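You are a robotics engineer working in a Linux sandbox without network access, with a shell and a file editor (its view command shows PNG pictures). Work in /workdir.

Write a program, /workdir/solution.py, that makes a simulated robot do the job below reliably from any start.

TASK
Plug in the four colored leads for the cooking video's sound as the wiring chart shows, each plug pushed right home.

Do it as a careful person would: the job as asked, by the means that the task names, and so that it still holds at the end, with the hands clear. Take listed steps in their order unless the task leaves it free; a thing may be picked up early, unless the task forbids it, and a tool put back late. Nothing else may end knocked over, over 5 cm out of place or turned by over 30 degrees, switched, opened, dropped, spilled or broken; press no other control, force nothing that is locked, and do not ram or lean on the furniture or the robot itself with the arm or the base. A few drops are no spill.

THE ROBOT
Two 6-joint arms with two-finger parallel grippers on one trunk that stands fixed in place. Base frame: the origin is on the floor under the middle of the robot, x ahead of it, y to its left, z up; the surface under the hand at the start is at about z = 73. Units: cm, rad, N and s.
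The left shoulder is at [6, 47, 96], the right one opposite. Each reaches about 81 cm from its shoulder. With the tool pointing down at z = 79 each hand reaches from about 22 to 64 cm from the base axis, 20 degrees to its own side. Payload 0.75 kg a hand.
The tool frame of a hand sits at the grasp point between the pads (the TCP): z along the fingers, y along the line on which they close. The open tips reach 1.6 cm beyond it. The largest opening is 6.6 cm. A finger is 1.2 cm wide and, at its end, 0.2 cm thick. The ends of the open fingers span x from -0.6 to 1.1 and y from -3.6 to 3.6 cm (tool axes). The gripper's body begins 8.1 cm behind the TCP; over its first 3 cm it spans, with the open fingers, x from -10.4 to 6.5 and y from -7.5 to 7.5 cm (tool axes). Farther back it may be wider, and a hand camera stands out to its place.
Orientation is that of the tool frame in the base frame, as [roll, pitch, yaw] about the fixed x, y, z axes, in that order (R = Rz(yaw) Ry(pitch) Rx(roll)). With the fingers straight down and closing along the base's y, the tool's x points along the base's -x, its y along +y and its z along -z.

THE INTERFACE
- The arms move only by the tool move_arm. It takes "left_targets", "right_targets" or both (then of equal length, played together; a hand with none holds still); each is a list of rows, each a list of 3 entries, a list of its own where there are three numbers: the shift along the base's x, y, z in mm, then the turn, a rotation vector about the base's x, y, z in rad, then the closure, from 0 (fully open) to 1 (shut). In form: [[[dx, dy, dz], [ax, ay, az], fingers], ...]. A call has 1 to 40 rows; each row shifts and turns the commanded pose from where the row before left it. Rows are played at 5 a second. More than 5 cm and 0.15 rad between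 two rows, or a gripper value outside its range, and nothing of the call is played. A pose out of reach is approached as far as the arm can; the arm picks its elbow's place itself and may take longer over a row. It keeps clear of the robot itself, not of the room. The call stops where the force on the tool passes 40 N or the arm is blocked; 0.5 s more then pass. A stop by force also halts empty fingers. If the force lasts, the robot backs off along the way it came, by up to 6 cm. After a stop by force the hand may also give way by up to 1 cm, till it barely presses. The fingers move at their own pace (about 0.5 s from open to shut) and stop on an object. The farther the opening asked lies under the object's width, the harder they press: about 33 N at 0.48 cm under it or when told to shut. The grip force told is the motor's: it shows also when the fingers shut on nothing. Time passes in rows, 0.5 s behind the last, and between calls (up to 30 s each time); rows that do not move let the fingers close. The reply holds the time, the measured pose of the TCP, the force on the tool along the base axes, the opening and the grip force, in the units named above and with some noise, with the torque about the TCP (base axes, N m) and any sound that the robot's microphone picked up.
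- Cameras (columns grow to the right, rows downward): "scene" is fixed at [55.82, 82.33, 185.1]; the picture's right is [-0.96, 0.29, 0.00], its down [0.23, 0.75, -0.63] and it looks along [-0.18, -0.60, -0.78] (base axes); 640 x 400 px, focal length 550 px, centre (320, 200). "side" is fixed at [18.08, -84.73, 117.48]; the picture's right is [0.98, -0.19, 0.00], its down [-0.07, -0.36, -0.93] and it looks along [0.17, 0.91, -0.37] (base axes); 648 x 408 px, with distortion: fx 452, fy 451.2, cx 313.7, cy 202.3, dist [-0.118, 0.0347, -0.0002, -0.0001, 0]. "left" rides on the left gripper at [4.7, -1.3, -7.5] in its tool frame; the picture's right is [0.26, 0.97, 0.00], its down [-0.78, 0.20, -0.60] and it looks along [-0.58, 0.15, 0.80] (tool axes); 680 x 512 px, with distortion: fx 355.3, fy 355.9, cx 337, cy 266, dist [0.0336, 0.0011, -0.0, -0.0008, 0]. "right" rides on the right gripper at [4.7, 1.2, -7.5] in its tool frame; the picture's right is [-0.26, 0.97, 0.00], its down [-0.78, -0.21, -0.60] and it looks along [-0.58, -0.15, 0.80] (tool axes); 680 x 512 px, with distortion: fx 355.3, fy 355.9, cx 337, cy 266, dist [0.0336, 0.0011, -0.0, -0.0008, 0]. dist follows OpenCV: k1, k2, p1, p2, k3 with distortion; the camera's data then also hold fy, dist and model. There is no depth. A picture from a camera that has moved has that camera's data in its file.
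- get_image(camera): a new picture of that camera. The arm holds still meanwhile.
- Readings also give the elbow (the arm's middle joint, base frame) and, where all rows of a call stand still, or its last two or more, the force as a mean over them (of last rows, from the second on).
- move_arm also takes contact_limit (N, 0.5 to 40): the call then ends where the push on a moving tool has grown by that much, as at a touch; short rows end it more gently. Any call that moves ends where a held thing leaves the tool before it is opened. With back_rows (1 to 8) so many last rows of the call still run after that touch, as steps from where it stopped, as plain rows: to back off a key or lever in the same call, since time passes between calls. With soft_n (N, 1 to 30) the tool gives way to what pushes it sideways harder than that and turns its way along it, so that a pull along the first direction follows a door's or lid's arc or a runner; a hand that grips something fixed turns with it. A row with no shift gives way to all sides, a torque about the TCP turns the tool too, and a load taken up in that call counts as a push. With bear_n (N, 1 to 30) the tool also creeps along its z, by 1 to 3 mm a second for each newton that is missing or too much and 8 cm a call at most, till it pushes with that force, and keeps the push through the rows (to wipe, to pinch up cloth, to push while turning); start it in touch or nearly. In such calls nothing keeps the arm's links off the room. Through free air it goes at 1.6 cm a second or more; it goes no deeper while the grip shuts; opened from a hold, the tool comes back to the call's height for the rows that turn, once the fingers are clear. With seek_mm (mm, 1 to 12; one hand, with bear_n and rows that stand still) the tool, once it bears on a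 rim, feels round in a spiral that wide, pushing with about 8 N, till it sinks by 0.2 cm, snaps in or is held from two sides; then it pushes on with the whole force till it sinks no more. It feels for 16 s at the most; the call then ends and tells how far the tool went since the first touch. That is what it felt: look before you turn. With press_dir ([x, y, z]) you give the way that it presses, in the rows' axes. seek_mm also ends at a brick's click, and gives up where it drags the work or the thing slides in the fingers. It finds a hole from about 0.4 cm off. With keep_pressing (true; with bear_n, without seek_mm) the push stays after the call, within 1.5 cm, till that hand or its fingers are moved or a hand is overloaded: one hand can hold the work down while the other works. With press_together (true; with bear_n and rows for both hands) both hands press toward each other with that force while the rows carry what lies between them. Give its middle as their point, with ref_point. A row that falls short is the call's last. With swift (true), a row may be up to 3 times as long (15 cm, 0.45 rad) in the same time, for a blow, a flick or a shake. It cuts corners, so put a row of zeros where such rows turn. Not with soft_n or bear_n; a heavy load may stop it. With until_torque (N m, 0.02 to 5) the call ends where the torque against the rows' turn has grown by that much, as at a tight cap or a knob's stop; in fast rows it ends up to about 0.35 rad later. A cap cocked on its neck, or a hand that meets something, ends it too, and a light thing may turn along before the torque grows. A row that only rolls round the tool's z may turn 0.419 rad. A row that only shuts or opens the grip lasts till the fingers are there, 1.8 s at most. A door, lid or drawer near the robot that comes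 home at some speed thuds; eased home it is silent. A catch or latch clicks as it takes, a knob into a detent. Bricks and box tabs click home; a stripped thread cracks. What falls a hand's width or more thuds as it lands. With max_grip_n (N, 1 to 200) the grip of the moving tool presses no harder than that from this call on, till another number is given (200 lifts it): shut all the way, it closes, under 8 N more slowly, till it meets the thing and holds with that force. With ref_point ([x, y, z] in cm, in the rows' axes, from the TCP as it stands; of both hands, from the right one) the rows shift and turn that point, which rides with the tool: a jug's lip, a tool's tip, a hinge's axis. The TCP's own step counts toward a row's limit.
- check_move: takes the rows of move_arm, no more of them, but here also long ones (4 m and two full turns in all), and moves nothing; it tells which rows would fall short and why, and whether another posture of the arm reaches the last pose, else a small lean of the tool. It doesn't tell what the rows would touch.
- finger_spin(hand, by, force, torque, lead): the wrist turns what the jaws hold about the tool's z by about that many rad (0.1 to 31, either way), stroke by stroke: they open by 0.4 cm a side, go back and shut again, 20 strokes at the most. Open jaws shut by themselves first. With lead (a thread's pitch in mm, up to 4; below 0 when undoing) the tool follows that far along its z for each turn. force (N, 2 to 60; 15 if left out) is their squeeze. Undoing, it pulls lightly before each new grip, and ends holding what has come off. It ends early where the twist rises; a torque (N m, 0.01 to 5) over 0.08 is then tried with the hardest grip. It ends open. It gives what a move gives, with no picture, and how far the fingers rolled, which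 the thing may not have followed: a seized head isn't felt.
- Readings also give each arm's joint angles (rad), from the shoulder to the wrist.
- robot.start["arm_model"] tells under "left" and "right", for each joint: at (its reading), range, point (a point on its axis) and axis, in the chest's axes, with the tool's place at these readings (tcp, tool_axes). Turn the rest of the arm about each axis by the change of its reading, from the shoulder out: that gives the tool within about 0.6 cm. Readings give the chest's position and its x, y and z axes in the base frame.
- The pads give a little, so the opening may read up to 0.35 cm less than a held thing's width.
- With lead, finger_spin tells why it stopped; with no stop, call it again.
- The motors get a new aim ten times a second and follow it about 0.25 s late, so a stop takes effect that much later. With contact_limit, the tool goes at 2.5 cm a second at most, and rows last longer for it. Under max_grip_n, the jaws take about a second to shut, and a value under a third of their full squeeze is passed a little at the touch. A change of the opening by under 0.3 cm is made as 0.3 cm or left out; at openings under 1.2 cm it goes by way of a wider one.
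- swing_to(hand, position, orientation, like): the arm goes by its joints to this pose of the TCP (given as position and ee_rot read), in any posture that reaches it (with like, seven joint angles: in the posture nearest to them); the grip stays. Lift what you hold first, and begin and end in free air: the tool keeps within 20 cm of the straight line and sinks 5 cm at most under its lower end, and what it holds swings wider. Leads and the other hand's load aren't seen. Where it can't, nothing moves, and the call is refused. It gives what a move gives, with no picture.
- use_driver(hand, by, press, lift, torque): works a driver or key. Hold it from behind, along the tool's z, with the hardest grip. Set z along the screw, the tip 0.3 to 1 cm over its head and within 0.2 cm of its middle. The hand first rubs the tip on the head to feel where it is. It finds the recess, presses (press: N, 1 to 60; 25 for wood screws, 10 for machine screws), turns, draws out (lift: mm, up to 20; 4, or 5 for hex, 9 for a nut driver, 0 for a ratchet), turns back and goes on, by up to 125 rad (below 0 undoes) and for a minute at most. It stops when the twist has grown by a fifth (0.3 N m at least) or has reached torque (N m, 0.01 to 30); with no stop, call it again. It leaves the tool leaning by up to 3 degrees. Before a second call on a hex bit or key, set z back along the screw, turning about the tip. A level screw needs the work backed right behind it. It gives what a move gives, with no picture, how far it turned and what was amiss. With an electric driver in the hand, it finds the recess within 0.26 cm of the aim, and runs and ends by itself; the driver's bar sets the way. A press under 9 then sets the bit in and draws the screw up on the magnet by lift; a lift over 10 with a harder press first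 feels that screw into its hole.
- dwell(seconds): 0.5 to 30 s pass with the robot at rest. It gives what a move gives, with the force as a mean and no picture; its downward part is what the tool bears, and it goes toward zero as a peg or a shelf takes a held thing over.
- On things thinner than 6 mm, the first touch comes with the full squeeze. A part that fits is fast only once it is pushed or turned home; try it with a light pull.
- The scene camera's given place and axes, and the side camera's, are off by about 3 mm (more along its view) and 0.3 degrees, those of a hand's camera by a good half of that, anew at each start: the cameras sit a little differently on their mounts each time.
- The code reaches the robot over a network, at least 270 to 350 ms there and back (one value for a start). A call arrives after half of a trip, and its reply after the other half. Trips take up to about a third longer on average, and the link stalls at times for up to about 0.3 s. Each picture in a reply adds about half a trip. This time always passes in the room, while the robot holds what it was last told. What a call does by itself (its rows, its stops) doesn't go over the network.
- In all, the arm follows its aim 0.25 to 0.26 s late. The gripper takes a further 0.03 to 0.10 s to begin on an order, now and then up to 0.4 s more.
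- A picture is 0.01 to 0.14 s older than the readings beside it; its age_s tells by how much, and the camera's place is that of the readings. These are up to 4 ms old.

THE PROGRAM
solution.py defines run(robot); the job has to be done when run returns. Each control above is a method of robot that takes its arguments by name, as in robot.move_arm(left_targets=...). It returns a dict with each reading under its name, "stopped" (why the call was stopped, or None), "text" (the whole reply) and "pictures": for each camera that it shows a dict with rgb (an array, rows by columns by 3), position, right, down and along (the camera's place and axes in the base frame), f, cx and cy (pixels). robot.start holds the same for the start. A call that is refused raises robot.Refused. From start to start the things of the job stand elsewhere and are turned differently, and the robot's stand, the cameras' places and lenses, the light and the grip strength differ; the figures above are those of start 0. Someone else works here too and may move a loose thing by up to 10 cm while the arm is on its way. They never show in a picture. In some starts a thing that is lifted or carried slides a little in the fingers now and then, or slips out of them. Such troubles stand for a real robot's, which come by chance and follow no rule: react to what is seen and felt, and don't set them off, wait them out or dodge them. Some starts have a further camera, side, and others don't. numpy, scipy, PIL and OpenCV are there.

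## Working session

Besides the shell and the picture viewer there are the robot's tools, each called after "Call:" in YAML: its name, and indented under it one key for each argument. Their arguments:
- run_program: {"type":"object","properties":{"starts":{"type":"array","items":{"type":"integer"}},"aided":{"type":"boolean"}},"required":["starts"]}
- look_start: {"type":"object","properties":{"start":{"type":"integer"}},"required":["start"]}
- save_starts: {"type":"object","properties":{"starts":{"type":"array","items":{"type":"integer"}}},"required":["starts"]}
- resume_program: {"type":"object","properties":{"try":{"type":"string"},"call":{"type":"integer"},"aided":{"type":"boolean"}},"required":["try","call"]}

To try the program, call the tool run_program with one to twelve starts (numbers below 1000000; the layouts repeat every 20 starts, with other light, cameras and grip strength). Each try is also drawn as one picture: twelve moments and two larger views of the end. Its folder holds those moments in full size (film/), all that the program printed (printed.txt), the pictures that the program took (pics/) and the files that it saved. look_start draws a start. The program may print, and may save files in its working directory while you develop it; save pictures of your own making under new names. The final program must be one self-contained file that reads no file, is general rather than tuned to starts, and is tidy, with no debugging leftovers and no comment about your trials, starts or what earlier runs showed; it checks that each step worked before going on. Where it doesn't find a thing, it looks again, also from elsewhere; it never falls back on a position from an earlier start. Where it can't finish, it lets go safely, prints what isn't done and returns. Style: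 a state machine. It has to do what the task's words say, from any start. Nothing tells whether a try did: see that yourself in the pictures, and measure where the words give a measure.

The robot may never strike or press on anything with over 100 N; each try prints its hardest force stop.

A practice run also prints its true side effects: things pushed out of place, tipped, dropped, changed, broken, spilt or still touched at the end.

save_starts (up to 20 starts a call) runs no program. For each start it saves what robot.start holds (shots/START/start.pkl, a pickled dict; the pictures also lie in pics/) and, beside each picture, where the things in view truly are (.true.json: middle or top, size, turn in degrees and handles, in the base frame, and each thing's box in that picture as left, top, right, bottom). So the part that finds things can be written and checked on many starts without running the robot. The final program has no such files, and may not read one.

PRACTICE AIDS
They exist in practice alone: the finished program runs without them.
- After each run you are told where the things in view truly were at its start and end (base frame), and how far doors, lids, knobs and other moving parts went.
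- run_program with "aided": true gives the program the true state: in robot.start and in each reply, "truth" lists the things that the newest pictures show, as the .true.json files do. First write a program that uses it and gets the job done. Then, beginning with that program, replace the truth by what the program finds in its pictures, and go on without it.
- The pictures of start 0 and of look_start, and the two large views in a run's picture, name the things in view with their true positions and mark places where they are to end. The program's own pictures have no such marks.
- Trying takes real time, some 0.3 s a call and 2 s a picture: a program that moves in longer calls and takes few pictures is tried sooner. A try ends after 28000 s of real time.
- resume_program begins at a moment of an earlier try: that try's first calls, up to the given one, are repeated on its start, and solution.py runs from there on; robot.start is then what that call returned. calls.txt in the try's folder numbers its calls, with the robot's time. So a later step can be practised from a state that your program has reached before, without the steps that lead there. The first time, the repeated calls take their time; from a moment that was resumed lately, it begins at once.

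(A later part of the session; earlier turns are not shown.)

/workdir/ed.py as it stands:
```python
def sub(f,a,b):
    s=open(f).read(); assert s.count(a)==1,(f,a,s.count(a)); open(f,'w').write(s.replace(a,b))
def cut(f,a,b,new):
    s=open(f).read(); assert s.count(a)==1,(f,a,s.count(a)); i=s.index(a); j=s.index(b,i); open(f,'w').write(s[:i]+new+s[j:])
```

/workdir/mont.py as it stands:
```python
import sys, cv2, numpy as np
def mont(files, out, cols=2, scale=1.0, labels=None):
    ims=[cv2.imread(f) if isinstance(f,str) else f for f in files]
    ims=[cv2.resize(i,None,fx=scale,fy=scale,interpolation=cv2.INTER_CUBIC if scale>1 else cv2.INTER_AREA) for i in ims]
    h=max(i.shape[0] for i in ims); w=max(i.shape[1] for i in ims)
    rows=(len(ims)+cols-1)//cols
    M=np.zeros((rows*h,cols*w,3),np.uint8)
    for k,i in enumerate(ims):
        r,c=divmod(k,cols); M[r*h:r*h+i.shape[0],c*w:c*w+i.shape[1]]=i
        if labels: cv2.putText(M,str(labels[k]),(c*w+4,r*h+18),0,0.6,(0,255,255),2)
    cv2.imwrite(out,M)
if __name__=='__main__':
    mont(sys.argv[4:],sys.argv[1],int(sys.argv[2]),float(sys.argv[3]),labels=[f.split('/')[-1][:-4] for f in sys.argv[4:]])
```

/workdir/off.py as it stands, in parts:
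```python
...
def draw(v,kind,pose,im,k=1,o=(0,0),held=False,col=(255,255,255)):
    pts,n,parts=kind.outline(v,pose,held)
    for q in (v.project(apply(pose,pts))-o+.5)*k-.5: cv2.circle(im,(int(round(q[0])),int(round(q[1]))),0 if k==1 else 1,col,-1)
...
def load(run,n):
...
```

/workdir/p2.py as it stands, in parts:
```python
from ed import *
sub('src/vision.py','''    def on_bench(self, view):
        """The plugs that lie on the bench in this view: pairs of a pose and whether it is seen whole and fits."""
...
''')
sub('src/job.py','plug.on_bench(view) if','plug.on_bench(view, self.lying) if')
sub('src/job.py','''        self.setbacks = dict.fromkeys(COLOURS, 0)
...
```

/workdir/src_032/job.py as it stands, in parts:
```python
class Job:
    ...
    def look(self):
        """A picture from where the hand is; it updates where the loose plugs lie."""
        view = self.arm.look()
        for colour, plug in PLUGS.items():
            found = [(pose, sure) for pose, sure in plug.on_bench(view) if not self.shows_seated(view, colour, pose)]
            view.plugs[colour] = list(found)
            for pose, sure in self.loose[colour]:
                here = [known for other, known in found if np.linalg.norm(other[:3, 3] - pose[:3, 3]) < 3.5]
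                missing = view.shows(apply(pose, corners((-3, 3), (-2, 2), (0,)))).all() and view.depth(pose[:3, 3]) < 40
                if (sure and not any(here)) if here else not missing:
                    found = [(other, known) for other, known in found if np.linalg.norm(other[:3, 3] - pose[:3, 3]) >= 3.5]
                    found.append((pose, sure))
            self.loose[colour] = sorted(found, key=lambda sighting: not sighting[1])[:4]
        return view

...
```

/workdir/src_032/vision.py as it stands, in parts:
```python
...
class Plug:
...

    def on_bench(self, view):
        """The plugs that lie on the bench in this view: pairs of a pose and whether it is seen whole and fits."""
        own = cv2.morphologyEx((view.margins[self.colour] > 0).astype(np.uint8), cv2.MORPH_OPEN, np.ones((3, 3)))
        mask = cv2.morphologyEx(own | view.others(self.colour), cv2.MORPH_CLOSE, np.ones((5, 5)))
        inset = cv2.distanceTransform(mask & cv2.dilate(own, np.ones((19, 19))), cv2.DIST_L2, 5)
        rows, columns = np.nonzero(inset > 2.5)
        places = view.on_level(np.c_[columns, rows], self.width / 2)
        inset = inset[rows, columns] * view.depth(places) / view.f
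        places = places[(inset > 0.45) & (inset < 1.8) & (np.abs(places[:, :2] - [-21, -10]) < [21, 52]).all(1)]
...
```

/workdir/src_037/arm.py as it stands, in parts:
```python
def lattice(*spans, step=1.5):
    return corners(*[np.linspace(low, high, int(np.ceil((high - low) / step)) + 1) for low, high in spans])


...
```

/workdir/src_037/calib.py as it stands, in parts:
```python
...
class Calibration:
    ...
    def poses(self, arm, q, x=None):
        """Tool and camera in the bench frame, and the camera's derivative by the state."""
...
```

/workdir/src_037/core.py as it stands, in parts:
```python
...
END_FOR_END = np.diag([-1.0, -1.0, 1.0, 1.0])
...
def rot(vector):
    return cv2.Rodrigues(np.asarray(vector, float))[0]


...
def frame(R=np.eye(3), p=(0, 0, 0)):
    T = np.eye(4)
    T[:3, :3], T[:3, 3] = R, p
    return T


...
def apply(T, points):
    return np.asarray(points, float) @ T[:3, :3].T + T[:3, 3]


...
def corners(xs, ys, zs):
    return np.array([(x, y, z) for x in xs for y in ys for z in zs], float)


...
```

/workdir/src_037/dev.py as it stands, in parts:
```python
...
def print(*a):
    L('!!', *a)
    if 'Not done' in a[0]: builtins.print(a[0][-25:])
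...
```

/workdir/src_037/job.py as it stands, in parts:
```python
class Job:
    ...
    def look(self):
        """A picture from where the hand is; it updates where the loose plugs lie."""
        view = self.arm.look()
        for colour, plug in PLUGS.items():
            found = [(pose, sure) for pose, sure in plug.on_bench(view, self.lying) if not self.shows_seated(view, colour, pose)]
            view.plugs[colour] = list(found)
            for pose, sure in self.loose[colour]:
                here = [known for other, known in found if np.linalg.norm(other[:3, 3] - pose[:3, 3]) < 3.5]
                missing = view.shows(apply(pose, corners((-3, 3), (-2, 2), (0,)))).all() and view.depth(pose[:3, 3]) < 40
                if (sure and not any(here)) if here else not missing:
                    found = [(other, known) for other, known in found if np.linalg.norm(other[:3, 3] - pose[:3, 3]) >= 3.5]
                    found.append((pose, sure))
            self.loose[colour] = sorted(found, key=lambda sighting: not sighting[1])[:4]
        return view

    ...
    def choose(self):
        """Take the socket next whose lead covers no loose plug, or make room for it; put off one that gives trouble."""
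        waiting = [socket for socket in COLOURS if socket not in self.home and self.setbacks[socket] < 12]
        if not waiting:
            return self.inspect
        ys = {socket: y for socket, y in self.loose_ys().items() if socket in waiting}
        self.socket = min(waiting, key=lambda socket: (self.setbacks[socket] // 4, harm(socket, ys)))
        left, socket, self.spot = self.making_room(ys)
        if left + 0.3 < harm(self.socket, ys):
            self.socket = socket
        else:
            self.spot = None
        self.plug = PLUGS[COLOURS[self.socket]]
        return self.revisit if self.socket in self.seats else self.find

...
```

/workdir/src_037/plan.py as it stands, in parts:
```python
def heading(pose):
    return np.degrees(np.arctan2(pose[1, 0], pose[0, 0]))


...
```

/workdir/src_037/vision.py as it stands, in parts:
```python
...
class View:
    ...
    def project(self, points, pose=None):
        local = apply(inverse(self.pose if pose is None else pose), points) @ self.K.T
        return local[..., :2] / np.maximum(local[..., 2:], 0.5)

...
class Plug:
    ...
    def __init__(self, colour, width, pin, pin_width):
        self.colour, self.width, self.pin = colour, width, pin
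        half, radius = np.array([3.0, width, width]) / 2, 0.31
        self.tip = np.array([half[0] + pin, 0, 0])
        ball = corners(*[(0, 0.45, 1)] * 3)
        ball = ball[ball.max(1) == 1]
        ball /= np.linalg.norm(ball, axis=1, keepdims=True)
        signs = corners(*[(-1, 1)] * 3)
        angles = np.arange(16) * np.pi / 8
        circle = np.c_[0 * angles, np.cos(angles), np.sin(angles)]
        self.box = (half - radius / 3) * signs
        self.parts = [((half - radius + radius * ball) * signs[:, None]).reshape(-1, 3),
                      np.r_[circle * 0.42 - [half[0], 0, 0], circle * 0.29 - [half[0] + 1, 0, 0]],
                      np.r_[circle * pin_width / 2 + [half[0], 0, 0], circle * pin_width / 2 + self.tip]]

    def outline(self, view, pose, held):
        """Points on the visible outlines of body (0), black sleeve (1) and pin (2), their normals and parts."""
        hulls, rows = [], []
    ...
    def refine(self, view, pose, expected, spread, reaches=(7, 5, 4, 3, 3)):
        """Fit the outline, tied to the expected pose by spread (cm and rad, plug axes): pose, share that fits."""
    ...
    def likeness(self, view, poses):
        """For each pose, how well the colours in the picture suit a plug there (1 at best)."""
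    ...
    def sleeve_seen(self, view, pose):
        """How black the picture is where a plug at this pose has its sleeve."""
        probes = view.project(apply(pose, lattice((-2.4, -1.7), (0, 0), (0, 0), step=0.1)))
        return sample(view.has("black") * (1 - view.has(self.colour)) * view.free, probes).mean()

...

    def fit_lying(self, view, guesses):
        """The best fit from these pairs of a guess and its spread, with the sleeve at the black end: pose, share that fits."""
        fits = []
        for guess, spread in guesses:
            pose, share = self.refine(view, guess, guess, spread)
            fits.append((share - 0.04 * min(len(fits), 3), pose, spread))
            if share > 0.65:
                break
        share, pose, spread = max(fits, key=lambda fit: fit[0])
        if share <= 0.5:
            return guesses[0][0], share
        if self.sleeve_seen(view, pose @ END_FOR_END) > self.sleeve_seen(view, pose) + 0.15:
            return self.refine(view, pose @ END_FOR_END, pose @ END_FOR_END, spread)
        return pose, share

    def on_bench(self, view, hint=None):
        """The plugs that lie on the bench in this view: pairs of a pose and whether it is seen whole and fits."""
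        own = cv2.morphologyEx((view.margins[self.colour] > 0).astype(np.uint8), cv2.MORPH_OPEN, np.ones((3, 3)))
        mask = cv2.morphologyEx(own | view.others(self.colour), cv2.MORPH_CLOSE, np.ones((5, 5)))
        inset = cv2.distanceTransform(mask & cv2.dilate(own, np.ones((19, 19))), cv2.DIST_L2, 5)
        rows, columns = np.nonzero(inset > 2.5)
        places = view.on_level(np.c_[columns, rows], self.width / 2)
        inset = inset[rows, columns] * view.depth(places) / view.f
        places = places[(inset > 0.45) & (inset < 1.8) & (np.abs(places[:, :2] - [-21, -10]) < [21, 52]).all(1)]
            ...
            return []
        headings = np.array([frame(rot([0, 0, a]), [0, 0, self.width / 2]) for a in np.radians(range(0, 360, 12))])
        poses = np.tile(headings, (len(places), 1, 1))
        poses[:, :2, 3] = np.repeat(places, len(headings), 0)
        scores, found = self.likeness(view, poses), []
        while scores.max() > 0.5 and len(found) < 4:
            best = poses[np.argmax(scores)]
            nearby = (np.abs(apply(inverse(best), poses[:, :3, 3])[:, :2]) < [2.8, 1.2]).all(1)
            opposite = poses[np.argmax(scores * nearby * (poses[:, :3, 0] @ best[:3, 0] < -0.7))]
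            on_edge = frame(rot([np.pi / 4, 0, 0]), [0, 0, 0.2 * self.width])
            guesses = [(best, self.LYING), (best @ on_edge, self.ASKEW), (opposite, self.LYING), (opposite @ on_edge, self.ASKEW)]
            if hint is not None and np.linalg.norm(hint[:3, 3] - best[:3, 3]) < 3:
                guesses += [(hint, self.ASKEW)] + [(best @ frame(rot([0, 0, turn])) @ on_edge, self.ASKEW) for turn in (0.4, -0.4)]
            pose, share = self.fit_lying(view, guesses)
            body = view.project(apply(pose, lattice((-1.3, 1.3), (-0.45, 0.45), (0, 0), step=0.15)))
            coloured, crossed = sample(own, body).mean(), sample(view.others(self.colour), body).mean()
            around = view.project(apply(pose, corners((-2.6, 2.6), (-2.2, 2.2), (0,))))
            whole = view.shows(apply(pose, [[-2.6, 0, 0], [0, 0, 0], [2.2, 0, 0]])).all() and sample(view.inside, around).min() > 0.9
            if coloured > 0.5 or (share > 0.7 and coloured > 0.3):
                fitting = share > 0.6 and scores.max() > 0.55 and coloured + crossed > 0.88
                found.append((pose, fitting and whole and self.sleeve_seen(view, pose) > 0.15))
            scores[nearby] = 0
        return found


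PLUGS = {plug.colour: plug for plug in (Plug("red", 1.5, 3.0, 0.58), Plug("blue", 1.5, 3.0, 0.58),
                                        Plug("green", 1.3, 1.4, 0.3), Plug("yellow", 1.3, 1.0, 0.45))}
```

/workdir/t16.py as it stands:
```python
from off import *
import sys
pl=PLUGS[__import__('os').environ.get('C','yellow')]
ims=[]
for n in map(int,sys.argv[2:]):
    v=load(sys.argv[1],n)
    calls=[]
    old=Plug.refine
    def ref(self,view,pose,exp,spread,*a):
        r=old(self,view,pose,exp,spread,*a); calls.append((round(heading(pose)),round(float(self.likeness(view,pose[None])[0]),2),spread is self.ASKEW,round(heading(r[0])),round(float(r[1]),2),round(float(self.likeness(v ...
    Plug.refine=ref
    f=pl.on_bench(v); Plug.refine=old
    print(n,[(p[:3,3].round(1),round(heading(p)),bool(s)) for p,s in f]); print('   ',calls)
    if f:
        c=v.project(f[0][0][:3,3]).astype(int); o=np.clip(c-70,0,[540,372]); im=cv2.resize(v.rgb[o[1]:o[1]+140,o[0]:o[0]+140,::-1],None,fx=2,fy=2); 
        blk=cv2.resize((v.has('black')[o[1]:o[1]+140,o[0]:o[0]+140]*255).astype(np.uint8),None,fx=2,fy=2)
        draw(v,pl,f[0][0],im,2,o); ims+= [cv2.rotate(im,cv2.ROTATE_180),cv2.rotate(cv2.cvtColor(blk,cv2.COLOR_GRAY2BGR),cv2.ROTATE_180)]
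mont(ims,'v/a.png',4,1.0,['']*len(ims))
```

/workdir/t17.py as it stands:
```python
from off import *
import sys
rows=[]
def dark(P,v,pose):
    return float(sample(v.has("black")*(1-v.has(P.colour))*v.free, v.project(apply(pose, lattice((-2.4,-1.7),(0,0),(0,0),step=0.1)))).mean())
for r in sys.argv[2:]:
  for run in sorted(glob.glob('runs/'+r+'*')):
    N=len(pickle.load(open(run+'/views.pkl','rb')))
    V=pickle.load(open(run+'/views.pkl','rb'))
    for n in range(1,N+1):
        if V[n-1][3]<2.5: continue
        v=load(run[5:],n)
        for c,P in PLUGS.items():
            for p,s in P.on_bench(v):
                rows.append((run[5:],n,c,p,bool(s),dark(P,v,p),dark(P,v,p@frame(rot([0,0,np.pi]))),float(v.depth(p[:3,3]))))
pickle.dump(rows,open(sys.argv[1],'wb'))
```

View /workdir/v/a.png

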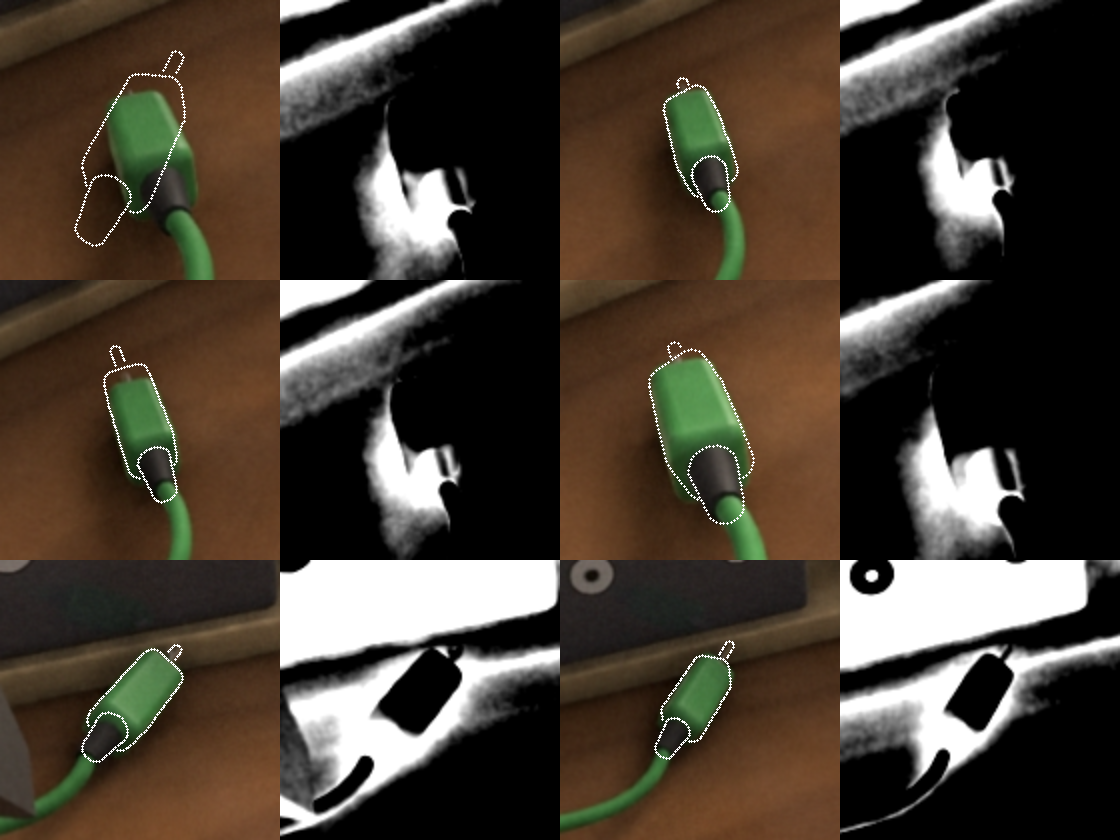

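```bash
cd /workdir && cp src/vision.py vision_037.py && cat > p3.py <<'E'
from ed import *
sub('src/vision.py','''                      np.r_[circle * pin_width / 2 + [half[0], 0, 0], circle * pin_width / 2 + self.tip]]
''','''                      np.r_[circle * pin_width / 2 + [half[0], 0, 0], circle * pin_width / 2 + self.tip]]
        leans = [rot([0, pitch, 0]) @ rot([roll, 0, 0]) for pitch in (0, 0.22, 0.44, -0.22) for roll in (0, np.pi / 4)]
        self.rests = np.array([frame(R, [0, 0, -np.min(np.concatenate(self.parts) @ R[2]) - half[2]]) for R in leans[1:]])
''')
cut('src/vision.py','''    def fit_lying(self''','''    def on_bench(self''','''    def guesses(self, view, poses):
        """Guesses and their spreads from flat poses, the likeliest first: flat, on edge or propped up, turned round."""
        yield poses[0], self.LYING
        leaning = [poses[:300] @ rest for rest in self.rests]
        scores = np.array([self.likeness(view, group) for group in leaning])
        for k in np.argsort(-scores.max(1))[:3]:
            yield leaning[k][np.argmax(scores[k])], self.ASKEW
        yield poses[np.argmax(poses[:, :3, 0] @ poses[0, :3, 0] < -0.7)], self.LYING

    def fit_lying(self, view, poses):
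        """The best fit near these flat poses, with the sleeve at the black end: pose, share that fits."""
        fits = []
        for guess, spread in self.guesses(view, poses):
            pose, share = self.refine(view, guess, guess, spread, (9, 7, 5, 4, 3, 3))
            fits.append((share - 0.06 * (spread is self.ASKEW), pose, spread))
            if share > 0.75:
                break
        share, pose, spread = max(fits, key=lambda fit: fit[0])
        if share <= 0.5:
            return poses[0], share
        if self.sleeve_seen(view, pose @ END_FOR_END) > self.sleeve_seen(view, pose) + 0.15:
            return self.refine(view, pose @ END_FOR_END, pose @ END_FOR_END, spread)
        return pose, share

''')
sub('src/vision.py','def on_bench(self, view, hint=None):','def on_bench(self, view):')
cut('src/vision.py','''            opposite = poses[np.argmax(scores * nearby''','''            body = view.project(apply(pose, lattice((-1.3''','''            pose, share = self.fit_lying(view, poses[nearby][np.argsort(-scores[nearby])])
''')
sub('src/job.py','plug.on_bench(view, self.lying) if','plug.on_bench(view) if')
E
python3 p3.py && C=green python3 t16.py 037_start47 78 79 88 89 40 41 43 71 73| cut -c1-250; python3 t16.py 035_start30 4 5 6 7 | cut -c1-250;  python3 t16.py 034_start30 55 57 79 83 84 94 | cut -c1-250
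```

```text
78 [(array([ -6.1, -17.4,   1. ]), -17, False)]
    [(-48, 0.69, False, -42, 0.24, 0.49), (-24, 0.78, True, -17, 0.72, 0.66), (-48, 0.74, True, -43, 0.32, 0.5), (-24, 0.73, True, -20, 0.59, 0.61), (132, 0.55, False, 136, 0.3, 0.39)]
79 [(array([ -6.4, -17.2,   1.2]), -18, False)]
    [(-12, 0.72, False, -15, 0.67, 0.56), (-24, 0.81, True, -18, 0.8, 0.8)]
88 [(array([ -6. , -17.4,   0.7]), -15, True)]
    [(-12, 0.73, False, -15, 0.74, 0.61), (-24, 0.79, True, -18, 0.73, 0.82), (-24, 0.78, True, -17, 0.71, 0.81), (-12, 0.76, True, -17, 0.73, 0.81), (-168, 0.6, False, 169, 0.32, 0.5)]
89 [(array([ -6. , -17.3,   0.8]), -15, True)]
    [(-12, 0.71, False, -15, 0.8, 0.71)]
40 [(array([ -2.6, -17.5,   0.9]), -37, True)]
    [(-36, 0.95, False, -40, 0.62, 0.93), (-48, 0.9, True, -37, 0.86, 0.67)]
41 [(array([ -2.7, -17.5,   1. ]), -36, True)]
    [(-36, 0.97, False, -37, 0.71, 0.94), (-36, 0.96, True, -36, 0.83, 0.95)]
43 [(array([ -2.9, -17.4,   1.1]), -36, True)]
    [(168, 0.76, False, 170, 0.43, 0.7), (-36, 0.95, True, -36, 0.88, 0.88)]
71 [(array([ -5.8, -22.4,   1.1]), -31, False)]
    [(168, 0.73, False, 157, 0.35, 0.53), (-36, 0.96, True, -31, 0.86, 0.87)]
73 [(array([ -5.8, -22.4,   1.1]), -31, True)]
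    [(-24, 0.72, False, -28, 0.51, 0.65), (-36, 0.96, True, -31, 0.88, 0.85)]
4 [(array([ -9.4, -34.8,   1.2]), 70, True)]
    [(72, 0.91, False, 71, 0.7, 0.92), (84, 0.92, True, 70, 0.99, 0.83)]
5 [(array([ -9.4, -34.7,   1.2]), 65, False), (array([-0. , -6.3,  0.6]), 156, False)]
    [(36, 0.66, False, 40, 0.24, 0.51), (72, 0.78, True, 65, 0.91, 0.71), (156, 0.55, False, 151, 0.4, 0.64), (-168, 0.46, True, -162, 0.52, 0.24), (-72, 0.45, True, -65, 0.33, 0.34), (-108, 0.45, True, -107, 0.33, 0.35), (0, 0.44, False, -27, 0.41, 
6 [(array([ -1.8, -11.4,   0.6]), 168, False), (array([ -9.4, -34.6,   1.1]), 65, True)]
    [(168, 0.68, False, 172, 0.42, 0.55), (180, 0.69, True, 177, 0.55, 0.58), (156, 0.69, True, 156, 0.5, 0.62), (156, 0.61, True, 156, 0.45, 0.3), (24, 0.51, False, 31, 0.37, 0.26), (72, 0.67, False, 69, 0.53, 0.41), (60, 0.81, True, 65, 0.91, 0.82)
7 [(array([ -9.4, -34.7,   1.2]), 65, False), (array([-2.4, -6.3,  0.6]), -168, False)]
    [(36, 0.65, False, 37, 0.25, 0.66), (72, 0.76, True, 65, 0.89, 0.63), (-168, 0.54, False, -165, 0.37, 0.18), (168, 0.49, True, 167, 0.49, 0.2), (-156, 0.48, True, -154, 0.41, 0.13), (0, 0.44, True, 7, 0.37, 0.02), (-24, 0.49, False, -7, 0.34, 0.1
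55 [(array([-12.9, -47.3,   0.7]), -71, True)]
    [(-60, 0.73, False, -71, 0.92, 0.64)]
57 [(array([-12.8, -47.2,   0.7]), -71, True), (array([-2.1,  6.3,  1.1]), 45, False)]
    [(-60, 0.66, False, -71, 1.0, 0.58), (60, 0.65, False, 53, 0.52, 0.5), (48, 0.66, True, 45, 0.86, 0.4), (72, 0.53, False, 69, 0.35, 0.18), (48, 0.54, True, 41, 0.63, 0.19), (72, 0.53, True, 72, 0.42, 0.24), (-156, 0.52, True, -151, 0.55, 0.42), (
79 [(array([ -8.9, -43.2,   1.2]), 164, True)]
    [(-48, 0.6, False, -37, 0.46, 0.52), (156, 0.65, True, 162, 0.64, 0.63), (168, 0.63, True, 164, 0.82, 0.36)]
83 [(array([ -4.4, -44.3,   0.8]), 162, True)]
    [(-168, 0.62, False, -179, 0.52, 0.26), (-168, 0.65, True, 179, 0.57, 0.53), (168, 0.63, True, 162, 0.89, 0.46)]
84 [(array([ -3.3, -44.5,   0.7]), 178, False), (array([ -4.2, -43.8,   0.6]), -12, False)]
    [(-156, 0.77, False, -150, 0.43, 0.55), (-120, 0.78, True, -116, 0.28, 0.57), (-156, 0.72, True, -153, 0.28, 0.67), (-168, 0.7, True, 178, 0.57, 0.54), (24, 0.6, False, 33, 0.34, 0.38), (-12, 0.53, False, -16, 0.4, 0.33), (-108, 0.7, True, -108, 
94 [(array([ -5. , -43.3,   0.6]), 152, True)]
    [(156, 0.58, False, 152, 0.85, 0.41)]
```

```bash
cd /workdir && cp d1.pkl o1.pkl && cp d2.pkl o2.pkl && time (OMP_NUM_THREADS=1 timeout 560 python3 t17.py d1.pkl 033 034_start22 034_start23 034_start25 & OMP_NUM_THREADS=1 timeout 560 python3 t17.py d2.pkl 034_start26 034_start28 034_start29 034_start3; wait); python3 t9.py new 033 034_start2; cat > t20.py <<'E'
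from off import *
N=pickle.load(open('d1.pkl','rb'))+pickle.load(open('d2.pkl','rb')); O=pickle.load(open('o1.pkl','rb'))+pickle.load(open('o2.pkl','rb'))
print(len(N),sum(r[4] for r in N),len(O),sum(r[4] for r in O))
D=[];S=[]
for r in N:
    m=[o for o in O if o[:3]==r[:3] and np.linalg.norm(o[3][:2,3]-r[3][:2,3])<2]
    if not m:
        if r[4]: S.append((r,'new'))
        continue
    o=m[0]; d=np.linalg.norm(o[3][:2,3]-r[3][:2,3]); h=abs((heading(o[3])-heading(r[3])+180)%360-180)
    if r[4] and o[4]:
        D.append((d,h))
        if d>0.5 or h>6: S.append((r,'%.1f %d'%(d,h)))
    elif r[4]: S.append((r,'+'))
    elif o[4]: S.append((r,'-'))
print(np.percentile(D,[50,90,99,100],axis=0).T,len(S))
ims=[];lab=[]
for (run,n,c,p,s,a,b,d),w in S[:54]:
    v=load(run,n); h=int(v.f/d*3.6); cc=v.project(p[:3,3]).astype(int); pad=cv2.copyMakeBorder(v.rgb[...,::-1],200,200,200,200,0); o=cc-h
    k=140/(2*h); im=cv2.resize(pad[o[1]+200:o[1]+200+2*h,o[0]+200:o[0]+200+2*h],(140,140)); draw(v,PLUGS[c],p,im,k,o)
    ims.append(cv2.rotate(im,cv2.ROTATE_180)); lab.append(f'{run[9:]}:{n} {w}')
mont(ims,'v/a.png',9,1.0,lab)
E
python3 t20.py
```

```text
242 [0.07 0.42 0.16 1.16 0.26 2.24] unsure 207 time 42.557393312454224
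[('start37', 7, 'green', array([ -6., -15.]), 45, True), ('start41', 9, 'yellow', array([-21., -34.]), -10, False), ('start23', 9, 'yellow', array([-18., -38.]), 138, False), ('start26', 9, 'yellow', array([-20., -29.]), 179, False)]
1244 680 1243 675
[[0.   0.01 0.13 0.67]
 [0.03 0.11 1.32 5.38]] 9
real	1m47.518s
user	3m22.470s
sys	0m3.554s
```

View /workdir/v/a.png

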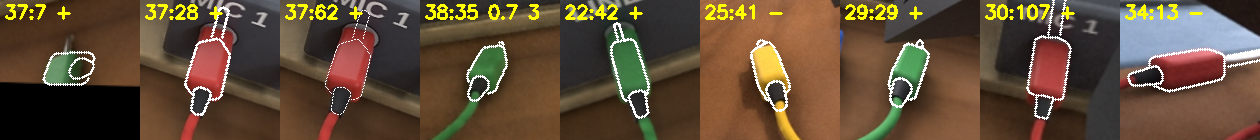

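```bash
cd /workdir && cat > p4.py <<'E'
from ed import *
sub('src/vision.py','around = view.project(apply(pose, corners((-2.6, 2.6), (-2.2, 2.2), (0,))))','around = view.project(pose[:3, 3] + corners((-2.6, 2.6), (-2.4, 2.4), (0,)))')
sub('src/job.py','self.setbacks[socket] < 12]','self.setbacks[socket] < 20]')
E
python3 p4.py && python3 t9.py new 033 034_start2 && sh build.sh dev && cp -r src src_038 && echo built
```

```text
238 [0.07 0.41 0.16 1.15 0.26 2.24] unsure 212 time 51.64725184440613
[('start41', 9, 'yellow', array([-21., -34.]), -10, False), ('start23', 9, 'yellow', array([-18., -38.]), 138, False), ('start26', 9, 'yellow', array([-20., -29.]), 179, False)]
built
```

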